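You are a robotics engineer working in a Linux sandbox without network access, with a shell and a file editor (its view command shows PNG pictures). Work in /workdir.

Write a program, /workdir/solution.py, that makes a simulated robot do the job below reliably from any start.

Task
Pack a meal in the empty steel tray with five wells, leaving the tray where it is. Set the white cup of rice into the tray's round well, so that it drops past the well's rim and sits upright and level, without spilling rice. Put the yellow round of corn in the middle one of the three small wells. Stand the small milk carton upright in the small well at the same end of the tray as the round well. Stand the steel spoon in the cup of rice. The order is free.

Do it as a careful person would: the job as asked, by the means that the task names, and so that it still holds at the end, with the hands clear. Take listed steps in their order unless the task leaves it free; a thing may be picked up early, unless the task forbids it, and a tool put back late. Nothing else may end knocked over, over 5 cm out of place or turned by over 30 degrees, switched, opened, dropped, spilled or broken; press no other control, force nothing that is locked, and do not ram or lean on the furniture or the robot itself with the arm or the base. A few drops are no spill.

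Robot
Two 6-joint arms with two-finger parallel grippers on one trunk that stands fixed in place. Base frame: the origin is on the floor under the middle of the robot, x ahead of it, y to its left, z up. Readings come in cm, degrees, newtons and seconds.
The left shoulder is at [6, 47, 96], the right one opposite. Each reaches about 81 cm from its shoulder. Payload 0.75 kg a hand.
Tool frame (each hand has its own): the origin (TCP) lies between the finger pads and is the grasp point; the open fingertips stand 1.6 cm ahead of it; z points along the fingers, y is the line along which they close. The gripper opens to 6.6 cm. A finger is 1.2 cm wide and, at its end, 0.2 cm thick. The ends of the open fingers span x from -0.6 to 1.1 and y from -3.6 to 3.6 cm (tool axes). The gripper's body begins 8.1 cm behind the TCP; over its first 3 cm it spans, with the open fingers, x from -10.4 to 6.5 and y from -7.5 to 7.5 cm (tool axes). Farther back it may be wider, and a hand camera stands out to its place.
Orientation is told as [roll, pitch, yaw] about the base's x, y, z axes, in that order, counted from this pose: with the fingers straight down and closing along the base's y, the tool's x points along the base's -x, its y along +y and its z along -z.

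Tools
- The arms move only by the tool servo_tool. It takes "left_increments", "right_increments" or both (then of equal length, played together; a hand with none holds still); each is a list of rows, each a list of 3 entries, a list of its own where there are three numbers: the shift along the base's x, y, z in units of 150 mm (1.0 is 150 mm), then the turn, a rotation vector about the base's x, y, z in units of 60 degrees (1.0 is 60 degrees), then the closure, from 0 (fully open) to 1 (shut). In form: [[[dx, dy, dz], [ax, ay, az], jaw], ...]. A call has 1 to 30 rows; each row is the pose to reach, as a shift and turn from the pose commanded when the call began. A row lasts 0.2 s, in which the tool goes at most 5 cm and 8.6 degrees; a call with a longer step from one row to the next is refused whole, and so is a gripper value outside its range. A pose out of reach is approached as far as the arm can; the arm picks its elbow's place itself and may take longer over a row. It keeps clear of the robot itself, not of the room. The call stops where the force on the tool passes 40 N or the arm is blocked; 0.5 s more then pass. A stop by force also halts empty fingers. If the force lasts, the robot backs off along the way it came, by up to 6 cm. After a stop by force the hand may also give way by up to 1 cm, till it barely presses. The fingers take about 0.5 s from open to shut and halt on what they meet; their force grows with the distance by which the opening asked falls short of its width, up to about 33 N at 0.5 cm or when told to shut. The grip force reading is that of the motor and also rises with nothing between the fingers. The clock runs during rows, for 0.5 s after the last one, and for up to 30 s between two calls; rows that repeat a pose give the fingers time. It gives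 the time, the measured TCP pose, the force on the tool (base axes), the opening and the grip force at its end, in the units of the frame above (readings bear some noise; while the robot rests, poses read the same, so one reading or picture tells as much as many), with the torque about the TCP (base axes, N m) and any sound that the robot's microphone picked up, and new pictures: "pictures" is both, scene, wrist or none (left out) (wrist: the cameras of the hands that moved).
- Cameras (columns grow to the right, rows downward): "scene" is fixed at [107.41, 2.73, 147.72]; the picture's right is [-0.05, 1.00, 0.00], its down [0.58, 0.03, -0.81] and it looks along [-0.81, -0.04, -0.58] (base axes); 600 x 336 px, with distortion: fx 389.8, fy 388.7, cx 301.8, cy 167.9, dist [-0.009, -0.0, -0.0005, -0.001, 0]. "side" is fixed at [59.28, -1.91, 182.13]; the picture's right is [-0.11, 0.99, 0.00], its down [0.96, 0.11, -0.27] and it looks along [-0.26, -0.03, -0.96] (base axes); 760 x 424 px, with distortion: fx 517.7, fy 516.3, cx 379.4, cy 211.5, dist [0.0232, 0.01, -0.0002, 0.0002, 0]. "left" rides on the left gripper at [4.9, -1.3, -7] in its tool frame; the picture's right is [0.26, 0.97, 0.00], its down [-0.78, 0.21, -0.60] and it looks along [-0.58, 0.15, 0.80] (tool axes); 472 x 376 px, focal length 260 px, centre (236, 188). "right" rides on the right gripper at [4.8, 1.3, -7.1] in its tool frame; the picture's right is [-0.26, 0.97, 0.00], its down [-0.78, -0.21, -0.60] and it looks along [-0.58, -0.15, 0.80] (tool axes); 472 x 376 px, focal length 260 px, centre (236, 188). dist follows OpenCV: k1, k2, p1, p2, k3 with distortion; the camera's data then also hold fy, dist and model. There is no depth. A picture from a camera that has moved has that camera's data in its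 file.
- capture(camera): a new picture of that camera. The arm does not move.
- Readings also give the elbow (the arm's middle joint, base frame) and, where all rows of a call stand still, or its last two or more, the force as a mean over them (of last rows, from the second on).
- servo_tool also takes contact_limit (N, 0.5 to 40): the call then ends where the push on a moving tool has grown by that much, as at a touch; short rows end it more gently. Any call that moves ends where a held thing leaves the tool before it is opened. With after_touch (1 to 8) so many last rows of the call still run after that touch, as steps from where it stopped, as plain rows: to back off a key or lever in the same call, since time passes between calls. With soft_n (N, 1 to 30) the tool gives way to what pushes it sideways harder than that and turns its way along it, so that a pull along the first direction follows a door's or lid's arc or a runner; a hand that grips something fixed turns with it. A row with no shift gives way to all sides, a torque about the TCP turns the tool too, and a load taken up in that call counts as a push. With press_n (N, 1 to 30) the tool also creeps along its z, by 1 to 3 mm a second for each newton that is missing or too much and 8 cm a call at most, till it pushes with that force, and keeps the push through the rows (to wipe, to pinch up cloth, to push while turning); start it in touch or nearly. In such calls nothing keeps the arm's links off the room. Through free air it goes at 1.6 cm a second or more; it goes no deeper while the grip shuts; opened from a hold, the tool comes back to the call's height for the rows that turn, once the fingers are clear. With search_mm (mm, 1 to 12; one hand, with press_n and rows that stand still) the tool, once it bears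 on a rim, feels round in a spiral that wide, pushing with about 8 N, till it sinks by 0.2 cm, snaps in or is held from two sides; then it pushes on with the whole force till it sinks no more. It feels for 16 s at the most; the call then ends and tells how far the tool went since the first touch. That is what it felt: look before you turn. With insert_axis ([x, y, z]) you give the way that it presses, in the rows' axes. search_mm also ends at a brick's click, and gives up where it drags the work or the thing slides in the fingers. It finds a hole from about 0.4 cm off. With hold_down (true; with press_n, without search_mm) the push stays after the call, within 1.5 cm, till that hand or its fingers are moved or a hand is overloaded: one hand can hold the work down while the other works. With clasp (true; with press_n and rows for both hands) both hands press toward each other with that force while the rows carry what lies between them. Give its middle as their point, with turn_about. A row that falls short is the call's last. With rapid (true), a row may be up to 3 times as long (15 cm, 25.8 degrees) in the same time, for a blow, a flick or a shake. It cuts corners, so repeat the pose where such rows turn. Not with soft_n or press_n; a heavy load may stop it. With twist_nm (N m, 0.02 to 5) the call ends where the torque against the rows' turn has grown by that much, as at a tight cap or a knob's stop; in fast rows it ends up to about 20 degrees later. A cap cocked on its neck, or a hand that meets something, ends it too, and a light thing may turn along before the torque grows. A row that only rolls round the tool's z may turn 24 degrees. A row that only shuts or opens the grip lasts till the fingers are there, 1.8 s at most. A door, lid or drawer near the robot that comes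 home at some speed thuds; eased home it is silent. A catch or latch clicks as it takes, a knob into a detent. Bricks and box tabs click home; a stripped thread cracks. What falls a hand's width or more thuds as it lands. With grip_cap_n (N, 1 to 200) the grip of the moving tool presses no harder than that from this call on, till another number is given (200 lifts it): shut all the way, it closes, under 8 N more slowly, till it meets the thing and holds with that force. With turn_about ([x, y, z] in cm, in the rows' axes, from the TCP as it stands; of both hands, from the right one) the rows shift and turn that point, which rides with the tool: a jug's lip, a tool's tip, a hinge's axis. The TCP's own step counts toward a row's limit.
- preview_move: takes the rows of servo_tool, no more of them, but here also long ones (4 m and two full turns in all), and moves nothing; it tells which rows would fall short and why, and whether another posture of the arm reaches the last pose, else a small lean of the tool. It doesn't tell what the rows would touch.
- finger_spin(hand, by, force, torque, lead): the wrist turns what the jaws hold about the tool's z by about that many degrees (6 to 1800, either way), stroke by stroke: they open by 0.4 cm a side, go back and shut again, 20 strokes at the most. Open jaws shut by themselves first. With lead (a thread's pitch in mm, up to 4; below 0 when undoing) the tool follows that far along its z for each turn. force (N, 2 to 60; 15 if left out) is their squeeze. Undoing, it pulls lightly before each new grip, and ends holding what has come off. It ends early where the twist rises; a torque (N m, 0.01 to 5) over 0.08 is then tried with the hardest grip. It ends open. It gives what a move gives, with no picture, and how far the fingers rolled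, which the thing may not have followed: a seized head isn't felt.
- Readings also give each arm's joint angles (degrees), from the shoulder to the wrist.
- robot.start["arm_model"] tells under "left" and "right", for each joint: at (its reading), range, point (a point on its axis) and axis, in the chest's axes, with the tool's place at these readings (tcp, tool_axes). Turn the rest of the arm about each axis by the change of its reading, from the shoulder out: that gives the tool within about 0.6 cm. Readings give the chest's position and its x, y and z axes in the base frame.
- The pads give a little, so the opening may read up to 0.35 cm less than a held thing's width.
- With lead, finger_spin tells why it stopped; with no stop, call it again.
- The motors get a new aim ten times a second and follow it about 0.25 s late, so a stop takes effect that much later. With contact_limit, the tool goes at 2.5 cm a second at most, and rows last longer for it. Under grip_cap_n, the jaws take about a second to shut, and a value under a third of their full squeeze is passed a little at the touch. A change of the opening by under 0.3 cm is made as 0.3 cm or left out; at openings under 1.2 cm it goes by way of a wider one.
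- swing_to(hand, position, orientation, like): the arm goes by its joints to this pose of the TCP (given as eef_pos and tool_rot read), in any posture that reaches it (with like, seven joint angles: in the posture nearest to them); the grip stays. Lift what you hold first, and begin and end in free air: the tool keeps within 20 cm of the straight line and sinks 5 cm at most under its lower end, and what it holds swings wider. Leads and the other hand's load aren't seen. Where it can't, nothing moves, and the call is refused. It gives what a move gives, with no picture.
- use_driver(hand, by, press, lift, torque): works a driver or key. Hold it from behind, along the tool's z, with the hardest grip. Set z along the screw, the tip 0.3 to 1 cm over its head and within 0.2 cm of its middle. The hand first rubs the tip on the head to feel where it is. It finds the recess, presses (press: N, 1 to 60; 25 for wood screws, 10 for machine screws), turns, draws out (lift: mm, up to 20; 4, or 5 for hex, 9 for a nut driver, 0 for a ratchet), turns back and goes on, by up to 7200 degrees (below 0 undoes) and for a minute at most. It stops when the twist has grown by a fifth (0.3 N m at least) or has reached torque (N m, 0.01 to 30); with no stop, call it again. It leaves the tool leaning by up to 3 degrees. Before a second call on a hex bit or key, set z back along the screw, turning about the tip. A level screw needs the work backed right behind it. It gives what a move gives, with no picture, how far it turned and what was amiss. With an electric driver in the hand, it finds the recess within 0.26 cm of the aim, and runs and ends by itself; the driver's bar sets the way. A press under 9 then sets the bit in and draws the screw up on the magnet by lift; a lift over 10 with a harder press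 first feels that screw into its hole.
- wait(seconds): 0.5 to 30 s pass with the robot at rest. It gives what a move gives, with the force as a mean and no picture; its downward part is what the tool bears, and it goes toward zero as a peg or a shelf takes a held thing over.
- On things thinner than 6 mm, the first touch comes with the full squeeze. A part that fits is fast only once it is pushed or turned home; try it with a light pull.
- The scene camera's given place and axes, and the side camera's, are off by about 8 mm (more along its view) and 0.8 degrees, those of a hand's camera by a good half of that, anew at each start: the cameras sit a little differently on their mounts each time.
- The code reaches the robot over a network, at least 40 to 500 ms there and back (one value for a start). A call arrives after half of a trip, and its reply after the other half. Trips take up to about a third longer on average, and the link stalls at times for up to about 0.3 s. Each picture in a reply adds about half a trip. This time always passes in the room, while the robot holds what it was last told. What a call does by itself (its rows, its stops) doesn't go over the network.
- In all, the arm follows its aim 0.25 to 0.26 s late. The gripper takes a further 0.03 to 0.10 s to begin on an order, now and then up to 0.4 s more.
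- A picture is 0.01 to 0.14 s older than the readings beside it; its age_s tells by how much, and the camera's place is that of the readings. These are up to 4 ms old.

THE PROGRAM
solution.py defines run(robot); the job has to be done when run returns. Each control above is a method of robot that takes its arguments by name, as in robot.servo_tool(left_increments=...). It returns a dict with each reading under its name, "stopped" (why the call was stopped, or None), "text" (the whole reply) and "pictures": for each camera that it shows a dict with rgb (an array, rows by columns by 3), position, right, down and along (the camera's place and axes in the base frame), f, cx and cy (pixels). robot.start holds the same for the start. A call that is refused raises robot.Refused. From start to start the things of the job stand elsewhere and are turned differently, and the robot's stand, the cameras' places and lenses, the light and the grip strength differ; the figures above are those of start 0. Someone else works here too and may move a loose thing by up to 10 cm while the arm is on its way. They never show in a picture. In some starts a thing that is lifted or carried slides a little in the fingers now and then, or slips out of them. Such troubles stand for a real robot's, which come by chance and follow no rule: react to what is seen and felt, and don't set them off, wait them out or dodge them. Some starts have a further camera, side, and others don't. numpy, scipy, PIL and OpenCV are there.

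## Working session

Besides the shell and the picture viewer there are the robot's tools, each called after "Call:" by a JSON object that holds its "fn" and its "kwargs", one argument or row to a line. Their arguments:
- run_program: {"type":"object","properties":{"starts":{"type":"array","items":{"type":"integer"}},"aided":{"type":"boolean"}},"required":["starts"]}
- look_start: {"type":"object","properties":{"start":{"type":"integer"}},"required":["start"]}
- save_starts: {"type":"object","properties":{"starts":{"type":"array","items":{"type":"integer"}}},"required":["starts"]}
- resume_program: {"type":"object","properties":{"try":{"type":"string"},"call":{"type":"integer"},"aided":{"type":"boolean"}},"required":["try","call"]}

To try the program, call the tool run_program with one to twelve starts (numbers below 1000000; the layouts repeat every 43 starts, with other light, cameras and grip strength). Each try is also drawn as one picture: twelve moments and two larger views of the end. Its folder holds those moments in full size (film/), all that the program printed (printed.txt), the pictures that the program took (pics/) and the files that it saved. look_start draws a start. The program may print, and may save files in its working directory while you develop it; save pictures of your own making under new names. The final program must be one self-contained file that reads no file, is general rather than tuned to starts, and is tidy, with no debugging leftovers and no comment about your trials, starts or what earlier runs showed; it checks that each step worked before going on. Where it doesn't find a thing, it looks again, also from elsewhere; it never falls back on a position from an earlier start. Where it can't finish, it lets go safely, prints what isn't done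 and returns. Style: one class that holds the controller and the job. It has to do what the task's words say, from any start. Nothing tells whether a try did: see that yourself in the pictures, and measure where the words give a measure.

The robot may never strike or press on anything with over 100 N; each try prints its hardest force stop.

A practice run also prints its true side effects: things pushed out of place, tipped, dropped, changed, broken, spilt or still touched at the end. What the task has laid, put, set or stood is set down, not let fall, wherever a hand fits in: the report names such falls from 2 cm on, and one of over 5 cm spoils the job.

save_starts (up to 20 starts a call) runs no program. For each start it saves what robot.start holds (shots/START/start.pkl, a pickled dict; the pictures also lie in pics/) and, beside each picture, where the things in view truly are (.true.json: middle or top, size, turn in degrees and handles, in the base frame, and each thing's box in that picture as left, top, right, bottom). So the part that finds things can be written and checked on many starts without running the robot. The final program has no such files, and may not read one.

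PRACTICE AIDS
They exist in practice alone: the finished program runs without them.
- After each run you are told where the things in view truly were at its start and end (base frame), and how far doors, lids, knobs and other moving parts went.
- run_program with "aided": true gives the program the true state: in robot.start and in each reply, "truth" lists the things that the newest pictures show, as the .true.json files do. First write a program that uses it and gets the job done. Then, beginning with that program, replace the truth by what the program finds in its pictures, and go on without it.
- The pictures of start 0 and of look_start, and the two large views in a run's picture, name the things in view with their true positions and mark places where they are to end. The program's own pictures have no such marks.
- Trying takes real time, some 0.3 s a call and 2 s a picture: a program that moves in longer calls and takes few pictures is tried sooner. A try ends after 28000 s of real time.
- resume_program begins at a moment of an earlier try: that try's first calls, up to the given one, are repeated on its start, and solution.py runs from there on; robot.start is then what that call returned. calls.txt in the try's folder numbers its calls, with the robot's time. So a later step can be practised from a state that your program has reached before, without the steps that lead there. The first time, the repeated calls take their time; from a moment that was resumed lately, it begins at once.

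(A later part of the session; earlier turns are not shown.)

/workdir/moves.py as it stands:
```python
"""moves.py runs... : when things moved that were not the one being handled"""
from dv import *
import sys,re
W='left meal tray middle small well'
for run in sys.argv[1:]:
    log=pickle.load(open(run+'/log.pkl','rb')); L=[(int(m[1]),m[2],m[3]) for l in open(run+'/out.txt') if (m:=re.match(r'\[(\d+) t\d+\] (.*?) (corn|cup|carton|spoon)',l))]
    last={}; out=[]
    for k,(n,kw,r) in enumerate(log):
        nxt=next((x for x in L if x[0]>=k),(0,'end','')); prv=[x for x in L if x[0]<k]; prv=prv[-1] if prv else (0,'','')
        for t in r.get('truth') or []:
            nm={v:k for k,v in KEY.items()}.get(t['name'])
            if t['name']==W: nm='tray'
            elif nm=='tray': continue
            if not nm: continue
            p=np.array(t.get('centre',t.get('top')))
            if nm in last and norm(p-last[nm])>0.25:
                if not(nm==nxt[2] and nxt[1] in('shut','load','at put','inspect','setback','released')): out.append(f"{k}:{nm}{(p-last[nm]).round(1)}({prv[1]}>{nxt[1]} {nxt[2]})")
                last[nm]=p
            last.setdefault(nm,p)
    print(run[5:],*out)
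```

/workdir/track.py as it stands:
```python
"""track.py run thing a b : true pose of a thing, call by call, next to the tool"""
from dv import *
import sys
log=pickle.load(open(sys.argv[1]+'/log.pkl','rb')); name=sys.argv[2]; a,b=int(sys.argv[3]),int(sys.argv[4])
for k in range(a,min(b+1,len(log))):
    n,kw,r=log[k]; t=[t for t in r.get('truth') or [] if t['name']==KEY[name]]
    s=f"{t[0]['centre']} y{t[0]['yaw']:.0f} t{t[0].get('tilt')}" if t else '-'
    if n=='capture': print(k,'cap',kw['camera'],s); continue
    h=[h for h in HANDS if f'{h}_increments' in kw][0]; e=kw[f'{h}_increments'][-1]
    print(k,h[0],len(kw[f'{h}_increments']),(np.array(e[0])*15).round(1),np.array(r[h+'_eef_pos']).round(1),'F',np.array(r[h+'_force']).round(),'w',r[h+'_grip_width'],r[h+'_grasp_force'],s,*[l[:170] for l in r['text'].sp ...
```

Call:
{"fn": "run_program", "kwargs": {
  "starts": [1,3,4,6,8,10],
  "aided": true
}}

```text
start 1: the program ran to its end; ended at 362 s after 167 calls; force stops 0; side effects: none; picture: runs/014_start1/film.png
truly, at the start (base frame, cm): rice measuring cup middle [44.8, -18.4, 88.5], turned 87.0 degrees; left meal tray round well top [41.1, 0.4, 85.3], turned -90.0 degrees; corn round middle [47.4, 26.4, 86.8], turned 110.0 degrees; left meal tray middle small well top [49.7, 10.4, 85.3], turned -90.0 degrees; small plain milk carton middle [37.9, 23.0, 89.7], turned -126.0 degrees; left meal tray corner well top [40.4, 10.4, 85.3], turned -90.0 degrees; tasting spoon middle [31.7, -0.4, 85.2], turned 90.0 degrees; counter cloth middle [39.4, 36.9, 85.1], its own corners [[49.5, 30.9, 85.1], [49.4, 31.1, 85.3], [29.4, 31.4, 85.2], [29.4, 31.1, 85.1]], 52% lying open; steel meal tray middle [49.7, 5.0, 87.3], turned -90.0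 degrees; label printer start button middle [58.3, 45.0, 93.2], slid to -0.0 (shut 0.0, open 0.5)
truly, at the end (base frame, cm): rice measuring cup middle [40.8, 0.2, 88.9], turned 88.0 degrees; left meal tray round well top [41.2, 0.4, 85.3], turned -90.0 degrees; corn round middle [49.8, 10.3, 87.1], turned 130.0 degrees; left meal tray middle small well top [49.8, 10.5, 85.3], turned -90.0 degrees; small plain milk carton middle [40.7, 10.1, 90.1], turned -89.0 degrees; left meal tray corner well top [40.5, 10.4, 85.3], turned -90.0 degrees; tasting spoon middle [44.5, 1.2, 91.8], turned -170.0 degrees; counter cloth middle [39.4, 36.9, 85.1], its own corners [[49.5, 30.9, 85.1], [49.4, 31.1, 85.3], [29.4, 31.4, 85.2], [29.4, 31.1, 85.1]], 52% lying open; label printer start button middle [58.3, 45.0, 93.2], slid to -0.0 (shut 0.0, open 0.5); cup sealer lever middle [65.2, -40.0, 110.3], turned to -0.0 degrees (shut 0.0, open 63.0); cup sealer switch middle [48.7, -54.5, 89.0], turned to 0.0 degrees (shut 0.0, open 90.0); steel meal tray middle [49.8, 5.1, 87.3], turned -90.0 degrees
truly, parts that move: label printer start button slides from 0 (shut) to 5 (open) mm: -0 at the start, -0 to -0 on the way, -0 at the end; cup sealer lever turns from 0 (shut) to 63 (open) degrees: -0 at the start, -0 to -0 on the way, -0 at the end; cup sealer switch turns from 0 (shut) to 90 (open) degrees: 0 at the start, 0 to 0 on the way, 0 at the end; packing counter third column first drawer slides from 0 (shut) to 432 (open) mm: 0 at the start, 0 to 0 on the way, 0 at the end; sealing film roll turns from 0 (shut) to 360 (open) degrees: 0 at the start, 0 to 0 on the way, 0 at the end

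start 3: the program ran to its end; ended at 685 s after 335 calls; force stops 0; side effects: none; picture: runs/014_start3/film.png
truly, at the start (base frame, cm): rice measuring cup middle [43.4, -33.7, 88.5], turned -156.0 degrees; left meal tray round well top [52.7, 10.3, 85.3], turned -174.0 degrees; corn round middle [40.2, 18.7, 86.8], turned 89.0 degrees; left meal tray middle small well top [63.5, 2.8, 85.3], turned -174.0 degrees; small plain milk carton middle [33.9, 15.9, 89.7], turned -164.0 degrees; left meal tray corner well top [62.5, 12.0, 85.3], turned -174.0 degrees; tasting spoon middle [31.9, 2.7, 85.2], turned 79.0 degrees; counter cloth middle [39.4, 31.9, 85.1], its own corners [[49.5, 25.9, 85.1], [49.4, 26.1, 85.3], [29.4, 26.4, 85.2], [29.4, 26.1, 85.1]], 52% lying open; steel meal tray middle [58.1, 2.2, 87.3], turned -174.0 degrees
truly, at the end (base frame, cm): rice measuring cup middle [39.3, -5.5, 88.5], turned 119.0 degrees; left meal tray round well top [52.5, 10.4, 85.3], turned -174.0 degrees; corn round middle [62.8, 3.3, 87.1], turned 95.0 degrees; left meal tray middle small well top [63.3, 2.9, 85.3], turned -174.0 degrees; small plain milk carton middle [33.9, 15.9, 89.7], turned -164.0 degrees; left meal tray corner well top [62.4, 12.1, 85.3], turned -174.0 degrees; tasting spoon middle [31.9, 2.7, 85.2], turned 79.0 degrees; counter cloth middle [39.4, 31.9, 85.1], its own corners [[49.5, 25.9, 85.1], [49.4, 26.1, 85.3], [29.4, 26.4, 85.2], [29.4, 26.1, 85.1]], 52% lying open; label printer start button middle [58.3, 40.0, 93.2], slid to -0.0 (shut 0.0, open 0.5); cup sealer lever middle [65.2, -45.0, 110.3], turned to -0.0 degrees (shut 0.0, open 63.0)
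truly, parts that move: label printer start button slides from 0 (shut) to 5 (open) mm: -0 at the start, -0 to -0 on the way, -0 at the end; cup sealer lever turns from 0 (shut) to 63 (open) degrees: -0 at the start, -0 to -0 on the way, -0 at the end; packing counter third column first drawer slides from 0 (shut) to 432 (open) mm: 0 at the start, 0 to 0 on the way, 0 at the end; sealing film roll turns from 0 (shut) to 360 (open) degrees: 0 at the start, 0 to 0 on the way, 0 at the end; cup sealer switch turns from 0 (shut) to 90 (open) degrees: 0 at the start, 0 to 0 on the way, 0 at the end

start 4: the program ran to its end; ended at 282 s after 152 calls; force stops 0; side effects: none; picture: runs/014_start4/film.png
truly, at the start (base frame, cm): rice measuring cup middle [43.1, -26.2, 88.5], turned -173.0 degrees; left meal tray round well top [46.4, -11.1, 85.3], turned -90.0 degrees; corn round middle [50.9, 11.5, 86.8], turned 68.0 degrees; left meal tray middle small well top [55.0, -1.1, 85.3], turned -90.0 degrees; small plain milk carton middle [32.0, -0.3, 89.7], turned 147.0 degrees; left meal tray corner well top [45.7, -1.1, 85.3], turned -90.0 degrees; tasting spoon middle [37.0, -11.9, 85.2], turned 90.0 degrees; counter cloth middle [39.4, 31.8, 85.1], its own corners [[49.5, 25.9, 85.1], [49.4, 26.1, 85.3], [29.4, 26.4, 85.2], [29.5, 26.1, 85.1]], 52% lying open; steel meal tray middle [55.0, -6.5, 87.3], turned -90.0 degrees; cup sealer lever middle [65.2, -45.0, 110.3], turned to -0.0 degrees (shut 0.0, open 63.0)
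truly, at the end (base frame, cm): rice measuring cup middle [46.6, -10.6, 88.9], turned -171.0 degrees; left meal tray round well top [46.6, -10.9, 85.3], turned -90.0 degrees; corn round middle [55.1, -0.9, 87.1], turned 75.0 degrees; left meal tray middle small well top [55.1, -0.9, 85.3], turned -90.0 degrees; small plain milk carton middle [46.0, -0.9, 90.1], turned 176.0 degrees; left meal tray corner well top [45.8, -0.9, 85.3], turned -90.0 degrees; tasting spoon middle [49.3, -13.3, 91.8], turned 138.0 degrees; counter cloth middle [39.4, 31.8, 85.1], its own corners [[49.5, 25.9, 85.1], [49.4, 26.1, 85.3], [29.4, 26.4, 85.2], [29.5, 26.1, 85.1]], 52% lying open; label printer start button middle [58.3, 40.0, 93.2], slid to -0.0 (shut 0.0, open 0.5); cup sealer lever middle [65.2, -45.0, 110.3], turned to -0.0 degrees (shut 0.0, open 63.0); cup sealer switch middle [48.7, -59.5, 89.0], turned to 0.0 degrees (shut 0.0, open 90.0)
truly, parts that move: cup sealer lever turns from 0 (shut) to 63 (open) degrees: -0 at the start, -0 to -0 on the way, -0 at the end; label printer start button slides from 0 (shut) to 5 (open) mm: -0 at the start, -0 to -0 on the way, -0 at the end; cup sealer switch turns from 0 (shut) to 90 (open) degrees: 0 at the start, 0 to 0 on the way, 0 at the end; packing counter third column first drawer slides from 0 (shut) to 432 (open) mm: 0 at the start, 0 to 0 on the way, 0 at the end; sealing film roll turns from 0 (shut) to 360 (open) degrees: 0 at the start, 0 to 0 on the way, 0 at the end; packing counter third column second drawer slides from 0 (shut) to 432 (open) mm: 0 at the start, 0 to 0 on the way, 0 at the end

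start 6: the program ran to its end; ended at 539 s after 313 calls; force stops 1, the hardest at 40 N; side effects: none; picture: runs/014_start6/film.png
truly, at the start (base frame, cm): rice measuring cup middle [49.4, -26.8, 88.5], turned 173.0 degrees; left meal tray round well top [64.0, -6.6, 85.3], turned -31.0 degrees; corn round middle [53.3, 26.4, 86.8], turned 23.0 degrees; left meal tray middle small well top [60.0, 5.9, 85.3], turned -31.0 degrees; small plain milk carton middle [40.5, 20.6, 89.7], turned -4.0 degrees; left meal tray corner well top [55.1, -2.0, 85.3], turned -31.0 degrees; tasting spoon middle [37.2, -1.4, 85.2], turned 96.0 degrees; counter cloth middle [44.4, 36.8, 85.1], its own corners [[54.5, 30.9, 85.1], [54.4, 31.1, 85.3], [34.4, 31.4, 85.2], [34.5, 31.1, 85.1]], 52% lying open; steel meal tray middle [64.6, 3.1, 87.3], turned -31.0 degrees
truly, at the end (base frame, cm): rice measuring cup middle [63.9, -6.4, 88.9], turned -70.0 degrees; left meal tray round well top [64.3, -6.5, 85.3], turned -31.0 degrees; corn round middle [60.5, 5.8, 87.1], turned 39.0 degrees; left meal tray middle small well top [60.2, 6.0, 85.3], turned -31.0 degrees; small plain milk carton middle [55.2, -1.9, 90.1], turned -32.0 degrees; left meal tray corner well top [55.4, -1.9, 85.3], turned -31.0 degrees; tasting spoon middle [62.4, -10.1, 93.1], turned 77.0 degrees; counter cloth middle [44.4, 36.8, 85.1], its own corners [[54.5, 30.9, 85.1], [54.4, 31.1, 85.3], [34.4, 31.4, 85.2], [34.5, 31.1, 85.1]], 52% lying open; cup sealer switch middle [53.7, -54.5, 89.0], turned to 0.0 degrees (shut 0.0, open 90.0); label printer start button middle [63.3, 45.0, 93.2], slid to -0.0 (shut 0.0, open 0.5); cup sealer lever middle [70.2, -40.0, 110.3],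 turned to -0.0 degrees (shut 0.0, open 63.0)
truly, parts that move: label printer start button slides from 0 (shut) to 5 (open) mm: -0 at the start, -0 to -0 on the way, -0 at the end; cup sealer switch turns from 0 (shut) to 90 (open) degrees: 0 at the start, 0 to 0 on the way, 0 at the end; cup sealer lever turns from 0 (shut) to 63 (open) degrees: -0 at the start, -0 to -0 on the way, -0 at the end; packing counter third column first drawer slides from 0 (shut) to 432 (open) mm: 0 at the start, 0 to 0 on the way, 0 at the end; sealing film roll turns from 0 (shut) to 360 (open) degrees: 0 at the start, 0 to 0 on the way, 0 at the end

start 8: the program ran to its end; ended at 385 s after 186 calls; force stops 0; side effects: none; picture: runs/014_start8/film.png
truly, at the start (base frame, cm): rice measuring cup middle [36.6, -34.4, 88.5], turned 33.0 degrees; left meal tray round well top [54.5, -16.3, 85.3], turned -61.0 degrees; corn round middle [50.7, 19.8, 86.8], turned -170.0 degrees; left meal tray middle small well top [57.1, -3.4, 85.3], turned -61.0 degrees; small plain milk carton middle [33.6, 8.3, 89.7], turned 37.0 degrees; left meal tray corner well top [48.9, -7.9, 85.3], turned -61.0 degrees; tasting spoon middle [32.9, -10.4, 85.2], turned 91.0 degrees; cup sealer lever middle [65.2, -45.0, 110.3], turned to -0.0 degrees (shut 0.0, open 63.0); counter cloth middle [39.4, 31.8, 85.1], its own corners [[49.5, 25.9, 85.1], [49.4, 26.1, 85.3], [29.4, 26.4, 85.2], [29.5, 26.1, 85.1]], 52% lying open; steel meal tray middle [59.7, -8.1, 87.3], turned -61.0 degrees; cup sealer switch middle [48.7, -59.5, 89.0], turned to 0.0 degrees (shut 0.0, open 90.0)
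truly, at the end (base frame, cm): rice measuring cup middle [54.8, -15.9, 88.9], turned 62.0 degrees; left meal tray round well top [54.5, -16.1, 85.3], turned -61.0 degrees; corn round middle [57.1, -3.1, 87.1], turned -168.0 degrees; left meal tray middle small well top [57.1, -3.2, 85.3], turned -61.0 degrees; small plain milk carton middle [48.5, -7.7, 90.1], turned 29.0 degrees; left meal tray corner well top [49.0, -7.7, 85.3], turned -61.0 degrees; tasting spoon middle [58.2, -18.6, 92.6], turned 139.0 degrees; counter cloth middle [39.4, 31.8, 85.1], its own corners [[49.5, 25.9, 85.1], [49.4, 26.1, 85.3], [29.4, 26.4, 85.2], [29.5, 26.1, 85.1]], 52% lying open; label printer start button middle [58.3, 40.0, 93.2], slid to -0.0 (shut 0.0, open 0.5); cup sealer lever middle [65.2, -45.0, 110.3], turned to -0.0 degrees (shut 0.0, open 63.0); cup sealer switch middle [48.7, -59.5, 89.0], turned to 0.0 degrees (shut 0.0, open 90.0)
truly, parts that move: cup sealer lever turns from 0 (shut) to 63 (open) degrees: -0 at the start, -0 to -0 on the way, -0 at the end; cup sealer switch turns from 0 (shut) to 90 (open) degrees: 0 at the start, 0 to 0 on the way, 0 at the end; label printer start button slides from 0 (shut) to 5 (open) mm: -0 at the start, -0 to -0 on the way, -0 at the end; packing counter third column first drawer slides from 0 (shut) to 432 (open) mm: 0 at the start, 0 to 0 on the way, 0 at the end; sealing film roll turns from 0 (shut) to 360 (open) degrees: 0 at the start, 0 to 0 on the way, 0 at the end

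start 10: the program ran to its end; ended at 1172 s after 506 calls; force stops 0; side effects: none; picture: runs/014_start10/film.png
truly, at the start (base frame, cm): rice measuring cup middle [38.1, -36.9, 88.5], turned 154.0 degrees; left meal tray round well top [69.6, -13.1, 85.3], turned 80.0 degrees; corn round middle [54.7, 13.7, 86.8], turned -76.0 degrees; left meal tray middle small well top [59.4, -21.5, 85.3], turned 80.0 degrees; small plain milk carton middle [36.7, 4.1, 89.7], turned -66.0 degrees; left meal tray corner well top [68.6, -23.1, 85.3], turned 80.0 degrees; tasting spoon middle [35.1, -12.4, 85.2], turned -85.0 degrees; steel meal tray middle [60.3, -16.2, 87.3], turned 80.0 degrees; cup sealer lever middle [65.2, -45.0, 110.3], turned to -0.0 degrees (shut 0.0, open 63.0); counter cloth middle [39.4, 31.8, 85.1], its own corners [[49.5, 25.9, 85.1], [49.4, 26.1, 85.3], [29.4, 26.4, 85.2], [29.5, 26.1, 85.1]], 52% lying open; cup sealer switch middle [48.7, -59.5, 89.0], turned to 0.0 degrees (shut 0.0, open 90.0)
truly, at the end (base frame, cm): rice measuring cup middle [69.4, -13.4, 88.9], turned 171.0 degrees; left meal tray round well top [69.5, -13.1, 85.3], turned 80.0 degrees; corn round middle [59.4, -21.6, 87.1], turned -72.0 degrees; left meal tray middle small well top [59.4, -21.5, 85.3], turned 80.0 degrees; small plain milk carton middle [69.1, -22.8, 90.1], turned -98.0 degrees; left meal tray corner well top [68.5, -23.1, 85.3], turned 80.0 degrees; tasting spoon middle [35.1, -12.4, 85.2], turned -85.0 degrees; counter cloth middle [39.4, 31.8, 85.1], its own corners [[49.5, 25.9, 85.1], [49.4, 26.1, 85.3], [29.4, 26.4, 85.2], [29.5, 26.1, 85.1]], 52% lying open; label printer start button middle [58.3, 40.0, 93.2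], slid to -0.0 (shut 0.0, open 0.5); cup sealer lever middle [65.2, -45.0, 110.3], turned to -0.0 degrees (shut 0.0, open 63.0); cup sealer switch middle [48.7, -59.5, 89.0], turned to 0.0 degrees (shut 0.0, open 90.0)
truly, parts that move: cup sealer lever turns from 0 (shut) to 63 (open) degrees: -0 at the start, -0 to -0 on the way, -0 at the end; cup sealer switch turns from 0 (shut) to 90 (open) degrees: 0 at the start, 0 to 0 on the way, 0 at the end; label printer start button slides from 0 (shut) to 5 (open) mm: -0 at the start, -0 to -0 on the way, -0 at the end; packing counter third column first drawer slides from 0 (shut) to 432 (open) mm: 0 at the start, 0 to 0 on the way, 0 at the end; sealing film roll turns from 0 (shut) to 360 (open) degrees: 0 at the start, 0 to 0 on the way, 0 at the end; packing counter third column second drawer slides from 0 (shut) to 432 (open) mm: 0 at the start, 0 to 0 on the way, 0 at the end
```

```bash
cd /workdir; python rep.py runs/014*; python moves.py runs/014*
```

```text
== 014_start1 corn 0.2 z87.1 t0|cup 0.4 z88.9 t0|cart 0.4 z90.1 t0|spoon r3.8 z91.8 t54 minlik 0.38 The meal is packed. cpu 38 t 361.8
   [95 t212] stop left stopped in row 10 (left hand): the held thing left the tool; the commanded pose is now the [  18.4   15.1   88.    38.9   93.2 -112.2]
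   Setback: the left arm stopped in row 10 (left hand): the held thing left the tool.
   [159 t341] at put spoon [-0.27 -0.12 -1.54 -0.43 -0.26  0.15] 7.70
== 014_start3 corn 0.6 z87.1 t0|cup 20.7 z88.5 t0|cart 28.8 z89.7 t0|spoon r11.0 z85.2 t3 minlik 0.44 Not done: the cup, the carton, the spoon cpu 103 t 684.9
   Setback: the corn can't be set down as it is held.
   Setback: the cup can't be set down as it is held.
   Setback: the cup can't be set down as it is held.
   Setback: the cup can't be set down as it is held.
== 014_start4 corn 0.0 z87.1 t0|cup 0.3 z88.9 t0|cart 0.2 z90.1 t0|spoon r3.8 z91.8 t56 minlik 0.34 The meal is packed. cpu 35 t 281.5
   [144 t266] at put spoon [-0.61  0.18 -1.68  0.52 -1.72 -0.44] 6.20
== 014_start6 corn 0.4 z87.1 t0|cup 0.4 z88.9 t0|cart 0.2 z90.1 t0|spoon r4.0 z93.1 t117 minlik 0.36 The meal is packed. cpu 47 t 539.1
   Setback: the cup can't be set down as it is held.
   [112 t206] stop right stopped in row 8 (right hand): the held thing left the tool; the commanded pose is now the [ 34.1  -0.9 113.6  31.1  36.5 139.6]
   Setback: the right arm stopped in row 8 (right hand): the held thing left the tool.
   Setback: the cup can't be set down as it is held.
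   Setback: the cup can't be set down as it is held.
   [275 t460] at put carton [ 0.06 -0.07 -1.26 -1.28 -1.44 -0.14] 5.10
   [309 t528] stop right stopped in row 9 (right hand): the force on the tool passed its limit at 40 N (the reading [ 13.4  39.6  84.7 102.3  61.6  60.3]
   Setback: the right arm stopped in row 9 (right hand): the force on the tool passed its limit at 40 N (the readings are from after the stop).
== 014_start8 corn 0.1 z87.1 t0|cup 0.4 z88.9 t0|cart 0.5 z90.1 t0|spoon r4.3 z92.6 t55 minlik 0.4 The meal is packed. cpu 43 t 384.6
   Setback: the corn can't be set down as it is held.
== 014_start10 corn 0.1 z87.1 t0|cup 0.3 z88.9 t0|cart 0.7 z90.1 t0|spoon r34.3 z85.2 t3 minlik 0.37 Not done: the carton, the spoon. cpu 225 t 1171.9
   [171 t350] doubt carton [ 70.15 -22.53  90.01] y80 t1 TRUE d[ 1.05  0.27 -0.09] y-98 t0 0.14
   [179 t367] doubt carton [ 57.39 -23.29  89.75] y82 t0 TRUE d[-11.71  -0.49  -0.35] y-98 t0 0.08
   [181 t372] doubt carton [ 81.08 -58.61  89.75] y76 t0 TRUE d[ 11.98 -35.81  -0.35] y-98 t0 0.10
   [184 t382] doubt carton [ 70.17 -22.7   90.02] y82 t0 TRUE d[ 1.07  0.1  -0.08] y-98 t0 0.05
   [210 t442] doubt carton [ 67.03 -22.33  89.85] y86 t0 TRUE d[-2.07  0.47 -0.25] y-98 t0 0.03
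   Setback: the carton is nowhere to be seen.
   [216 t456] doubt carton [ 79.09 -60.21  89.75] y84 t0 TRUE d[  9.99 -37.41  -0.35] y-98 t0 0.04
   [218 t461] doubt carton [ 79.09 -60.21  89.75] y84 t0 TRUE d[  9.99 -37.41  -0.35] y-98 t0 0.04
   [221 t471] doubt carton [31.25 29.82 89.77] y-1 t0 TRUE d[-37.85  52.62  -0.33] y-98 t0 0.02
   [247 t534] doubt carton [ 67.04 -22.52  89.79] y88 t0 TRUE d[-2.06  0.28 -0.31] y-98 t0 0.03
   Setback: the carton is nowhere to be seen.
   [253 t547] doubt carton [ 69.92 -22.48  90.11] y82 t0 TRUE d[0.82 0.32 0.01] y-98 t0 0.03
   [255 t551] doubt carton [ 69.95 -22.47  90.09] y82 t1 TRUE d[ 0.85  0.33 -0.01] y-98 t0 0.02
   [258 t561] doubt carton [30.88 24.07 89.77] y-0 t0 TRUE d[-38.22  46.87  -0.33] y-98 t0 0.02
   [284 t624] doubt carton [ 67.06 -22.2   89.85] y88 t0 TRUE d[-2.04  0.6  -0.25] y-98 t0 0.03
   Setback: the carton is nowhere to be seen.
   [290 t638] doubt carton [ 70.01 -22.26  90.1 ] y82 t0 TRUE d[ 0.91  0.54 -0.  ] y-98 t0 0.02
   [292 t642] doubt carton [ 79.87 -58.48  89.75] y80 t0 TRUE d[ 10.77 -35.68  -0.35] y-98 t0 0.02
   [295 t652] doubt carton [30.86 24.24 89.77] y-0 t0 TRUE d[-38.24  47.04  -0.33] y-98 t0 0.02
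   [321 t715] doubt carton [ 67.13 -22.24  89.82] y89 t0 TRUE d[-1.97  0.56 -0.28] y-98 t0 0.03
   Setback: the carton is nowhere to be seen.
   [327 t729] doubt carton [ 70.   -22.25  90.09] y83 t1 TRUE d[ 0.9   0.55 -0.01] y-98 t0 0.03
   [329 t733] doubt carton [ 66.08 -22.62  89.77] y83 t0 TRUE d[-3.02  0.18 -0.33] y-98 t0 0.03
   [332 t743] doubt carton [ 65.68 -22.51  89.7 ] y2 t0 TRUE d[-3.42  0.29 -0.4 ] y-98 t0 0.02
   [358 t806] doubt carton [ 67.15 -22.36  89.8 ] y89 t0 TRUE d[-1.95  0.44 -0.3 ] y-98 t0 0.03
   Setback: the carton is nowhere to be seen.
   [364 t820] doubt carton [ 69.88 -22.35  90.09] y83 t1 TRUE d[ 0.78  0.45 -0.01] y-98 t0 0.05
   [366 t824] doubt carton [ 79.89 -58.66  89.75] y80 t0 TRUE d[ 10.79 -35.86  -0.35] y-98 t0 0.02
   [369 t834] doubt carton [30.87 24.23 89.77] y-0 t0 TRUE d[-38.23  47.03  -0.33] y-98 t0 0.02
   [395 t898] doubt carton [ 67.11 -22.41  89.81] y89 t0 TRUE d[-1.99  0.39 -0.29] y-98 t0 0.03
   Setback: the carton is nowhere to be seen.
   [401 t912] doubt carton [ 69.96 -22.35  90.09] y83 t0 TRUE d[ 0.86  0.45 -0.01] y-98 t0 0.02
   [403 t917] doubt carton [ 69.99 -22.35  90.08] y82 t0 TRUE d[ 0.89  0.45 -0.02] y-98 t0 0.02
   [406 t926] doubt carton [30.83 24.18 89.77] y-0 t0 TRUE d[-38.27  46.98  -0.33] y-98 t0 0.02
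   [432 t990] doubt carton [ 69.97 -22.35  90.03] y82 t1 TRUE d[ 0.87  0.45 -0.07] y-98 t0 0.01
   Setback: the carton is nowhere to be seen.
   [438 t1004] doubt carton [ 57.86 -23.02  89.74] y73 t0 TRUE d[-11.24  -0.22  -0.36] y-98 t0 0.03
   [440 t1009] doubt carton [ 57.86 -22.94  89.75] y72 t0 TRUE d[-11.24  -0.14  -0.35] y-98 t0 0.05
   [443 t1019] doubt carton [ 65.6  -22.58  89.7 ] y1 t0 TRUE d[-3.5   0.22 -0.4 ] y-98 t0 0.03
   [469 t1082] doubt carton [ 79.84 -59.01  89.75] y80 t0 TRUE d[ 10.74 -36.21  -0.35] y-98 t0 0.01
   Setback: the carton is nowhere to be seen.
   [475 t1096] doubt carton [ 69.97 -22.36  90.09] y82 t0 TRUE d[ 0.87  0.44 -0.01] y-98 t0 0.03
   [477 t1100] doubt carton [ 66.45 -22.34  89.81] y-6 t0 TRUE d[-2.65  0.46 -0.29] y-98 t0 0.02
   [480 t1110] doubt carton [ 66.19 -22.57  89.81] y4 t0 TRUE d[-2.91  0.23 -0.29] y-98 t0 0.02
   [506 t1172] doubt carton [ 67.11 -22.25  89.85] y88 t0 TRUE d[-1.99  0.55 -0.25] y-98 t0 0.03
   Setback: the carton is nowhere to be seen.
014_start1 47:corn[ 0.   0.  -0.6](at put>believe corn) 95:carton[-0.5 -0.1  0. ](shut>believe carton) 147:cup[ 0.3  0.1 -0.1](believe>at grip spoon) 159:cup[-0.7 -0.2  0. ](put plan>at put spoon) 160:spoon[0.5 0.1 0.1](at put>believe corn)
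014_start10 79:corn[ 0.   0.7 -0.1](at put>believe corn) 137:corn[ 0.1  0.  -0.7](at put>believe corn) 165:carton[ 0.4 -0.1 -0.1](at put>believe corn)
014_start3 81:corn[ 0.  0. -1.](at put>believe corn) 141:cup[ 0.2  0.1 -0.2](at put>believe corn)
014_start4 50:corn[ 0.   0.  -1.3](at put>believe corn) 129:cup[0.3 0.1 0. ](believe>at grip spoon) 129:corn[0.2 0.2 0. ](believe>at grip spoon) 144:cup[-0.2  0.2  0. ](put plan>at put spoon) 145:spoon[ 0.5 -0.5  0.2](at put>believe corn)
014_start6 49:corn[ 0.   0.  -1.3](at put>believe corn) 112:cup[-3.5  2.8 -0.1](shut>believe cup) 150:cup[ 0.1  0.4 -0.3](at put>believe corn) 219:cup[-0.6 -0.2  0. ](at put>believe corn) 308:spoon[-0.1 -0.9  0.1](at put>end )
014_start8 58:corn[-0.3  0.   0. ](at put>believe corn) 87:corn[ 0.1  0.  -0.4](at put>believe corn) 179:spoon[ 0.7 -0.1  0.4](at put>believe corn)
```

```bash
cd /workdir && grep -v believe runs/014_start3/out.txt | sed -n '1,34p' | cut -c1-150 | grep -v -e shut -e 'at grip'; echo; grep -v believe runs/014_start6/out.txt | grep -v -e shut -e 'at grip' | sed -n '6,16p' | cut -c1-150; python track.py runs/014_start6 spoon 305 311 | cut -c1-150
```

```text
[27 t71] plan corn left m0.25 pick[40.74 18.92 88.81] t45 put[63.86  2.9  89.76] t45 e0.6 
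[39 t110] load corn [40.59 18.68 95.17] y-4 t9 TRUE d[0.39 0.18 0.27] y88 t1 0.59 [ 0.1   0.09 -0.84 -0.07  9.28  0.02] 4.65
Setback: the corn can't be set down as it is held.
[44 t118] load corn [39.28 -9.8  93.49] y-1 t2 TRUE d[ 0.48 -0.    0.39] y91 t8 0.50 [-0.1   0.01  0.16  0.02  0.11 -0.03] 4.65
[44 t118] put plan corn left m1.00 pick[39.4  -9.57 94.88] t53 put[39.57 -9.74 88.19] t54 e0 RELAY
[51 t132] at put corn [ 0.   -0.06  0.28 -0.44  0.21  0.32] 7.60
[58 t143] plan corn left m0.25 pick[39.46 -9.88 88.9 ] t45 put[63.86  2.89 89.76] t45 e0.6 
[70 t171] load corn [ 39.52 -10.24  92.9 ] y1 t2 TRUE d[ 0.62 -0.14  0.1 ] y90 t2 0.56 [-0.02 -0.03 -0.01  0.04 -0.87 -0.05] 4.77
[74 t176] load corn [61.75  4.49 94.79] y5 t1 TRUE d[ 0.45 -0.01  0.09] y94 t2 0.50 [ 0.01  0.01  0.02  0.21 -0.03 -0.19] 4.77
[74 t176] put plan corn left m0.35 pick[61.69  4.51 96.92] t43 put[63.39  3.18 90.43] t44 e1.2 
[80 t186] at put corn [-0.07 -0.   -0.08 -0.07 -0.14 -0.1 ] 5.70
[87 t198] plan cup right m1.00 pick[ 44.24 -38.35  91.94] t0 put[ 37.83 -18.5   91.85] t0 e0 RELAY
[99 t225] load cup [ 43.61 -33.67  95.77] y-0 t3 TRUE d[0.31 0.13 0.57] y-157 t6 0.44 [-0.02  0.22  0.11  0.06  0.84  0.49] 1.52
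[103 t229] load cup [ 36.95 -14.51  95.35] y1 t6 TRUE d[ 0.05 -0.11 -0.15] y-156 t4 0.49 [ 0.49 -0.74  0.8   7.03  2.17 -1.42] 1.52
[103 t229] put plan cup right m1.00 pick[ 37.55 -18.95  99.41] t1 put[ 37.83 -18.86  92.07] t8 e0 RELAY
[110 t244] at put cup [ 0.09  0.08 -0.11  0.09 -0.04 -0.13] 8.40
[117 t254] plan cup right m0.84 pick[ 38.58 -18.2   92.1 ] t3 put[ 39.83 -10.5   91.85] t0 e0 RELAY
[127 t280] load cup [ 37.93 -13.74  95.34] y0 t5 TRUE d[0.33 0.16 0.64] y-159 t7 0.44 [-0.07  0.3   0.14 -0.6  -0.02  0.31] 1.49
[131 t283] load cup [39.06 -6.56 95.21] y1 t7 TRUE d[ 0.16 -0.16  0.01] y-159 t5 0.47 [ 0.21 -0.72  0.7   6.73  1.   -0.52] 1.49
[131 t283] put plan cup right m1.00 pick[ 39.46 -10.96  99.3 ] t0 put[ 39.76 -10.84  92.06] t6 e0 RELAY
[140 t300] at put cup [ 0.27  0.22  0.12  0.34 -0.75 -0.02] 8.00
[147 t311] plan cup right m0.14 pick[42.21 -9.6  92.03] t47 put[55.43  6.48 92.13] t50 e0 
[159 t340] load cup [39.92 -5.8  95.31] y4 t2 TRUE d[ 0.72 -0.3  -0.09] y-152 t2 0.42 [-0.47 -0.03  0.68  0.03 -5.98  0.7 ] 1.58
Setback: the cup can't be set down as it is held.

[55 t116] plan cup right m0.54 pick[ 46.09 -25.21  91.49] t40 put[60.65 -4.53 91.76] t40 e0 
[70 t145] load cup [ 50.67 -26.45  95.54] y0 t1 TRUE d[ 0.77 -0.05  0.24] y175 t6 0.56 [ 0.46  0.21  0.54 -0.3   2.09 -2.55] 1.53
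[74 t149] load cup [62.96 -8.04 95.77] y-2 t0 TRUE d[0.76 0.16 0.57] y173 t4 0.61 [ 0.18  0.03  0.08 -0.23  1.96 -0.11] 1.53
[74 t149] put plan cup right m-1.00 pick[58.68 -6.27 99.09] t36 put[61.99 -2.68 92.16] t36 e0 
Setback: the cup can't be set down as it is held.
[79 t155] load cup [ 42.91 -19.81  94.43] y-3 t7 TRUE d[ 0.11 -0.61  0.43] y173 t4 0.51 [-0.78 -0.41 -0.32  1.06 -2.61  3.72] 1.50
[79 t155] put plan cup right m1.00 pick[ 39.27 -17.56  98.  ] t33 put[ 41.65 -23.1   91.8 ] t39 e0 RELAY
[84 t163] load cup [ 43.11 -18.8   96.21] y91 t3 TRUE d[ 0.81 -0.3   0.41] y-95 t5 0.51 [ 0.64  0.09  0.38  1.42  3.7  -1.13] 1.50
[84 t163] put plan cup right m1.00 pick[ 41.56 -23.22  99.4 ] t38 put[ 41.7  -23.32  91.71] t35 e0 RELAY
[92 t177] at put cup [-0.04 -0.09  0.35  0.38 -0.18  0.13] 8.80
[99 t184] plan cup right m0.60 pick[ 39.25 -17.1   91.74] t40 put[60.64 -4.68 91.76] t40 e0 
305 r 2 [ 0.2 -0.2 -0.5] [ 62.3 -12.6  99.3] F [0. 0. 4.] w 0.92 21.7 [62.1, -9.2, 95.5] y71 t109
306 r 5 [ 0.3 -0.1 -2. ] [ 62.6 -12.6  97.4] F [4. 2. 6.] w 0.92 21.8 [62.3, -9.3, 93.6] y72 t109
307 r 15 [0. 0. 0.] [ 62.8 -12.7  96.8] F [-10.  -3.   8.] w 0.92 22.8 [62.5, -9.2, 93.0] y74 t110
308 r 3 [0. 0. 0.] [ 62.8 -12.6  96.1] F [ 5. -0.  4.] w 2.73 0.0 [62.4, -10.1, 93.1] y77 t117
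309 r 9 [-2.7 -7.4  1.5] [ 58.9 -16.8  96.1] F [-6. -2.  0.] w 2.73 0.1 [62.4, -10.1, 93.1] y77 t117 stops so far: 1, the hardest at 40 N stopped in r
310 r 9 [0.  0.  8.6] [ 59.3 -16.8 102.6] F [-3. -2. -9.] w 2.73 0.0 [62.4, -10.1, 93.1] y77 t117 stops so far: 1, the hardest at 40 N
311 r 3 [0. 0. 0.] [ 59.3 -16.7 102.7] F [ 2.  1. -8.] w 6.59 0.0 [62.4, -10.1, 93.1] y77 t117 stops so far: 1, the hardest at 40 N
```

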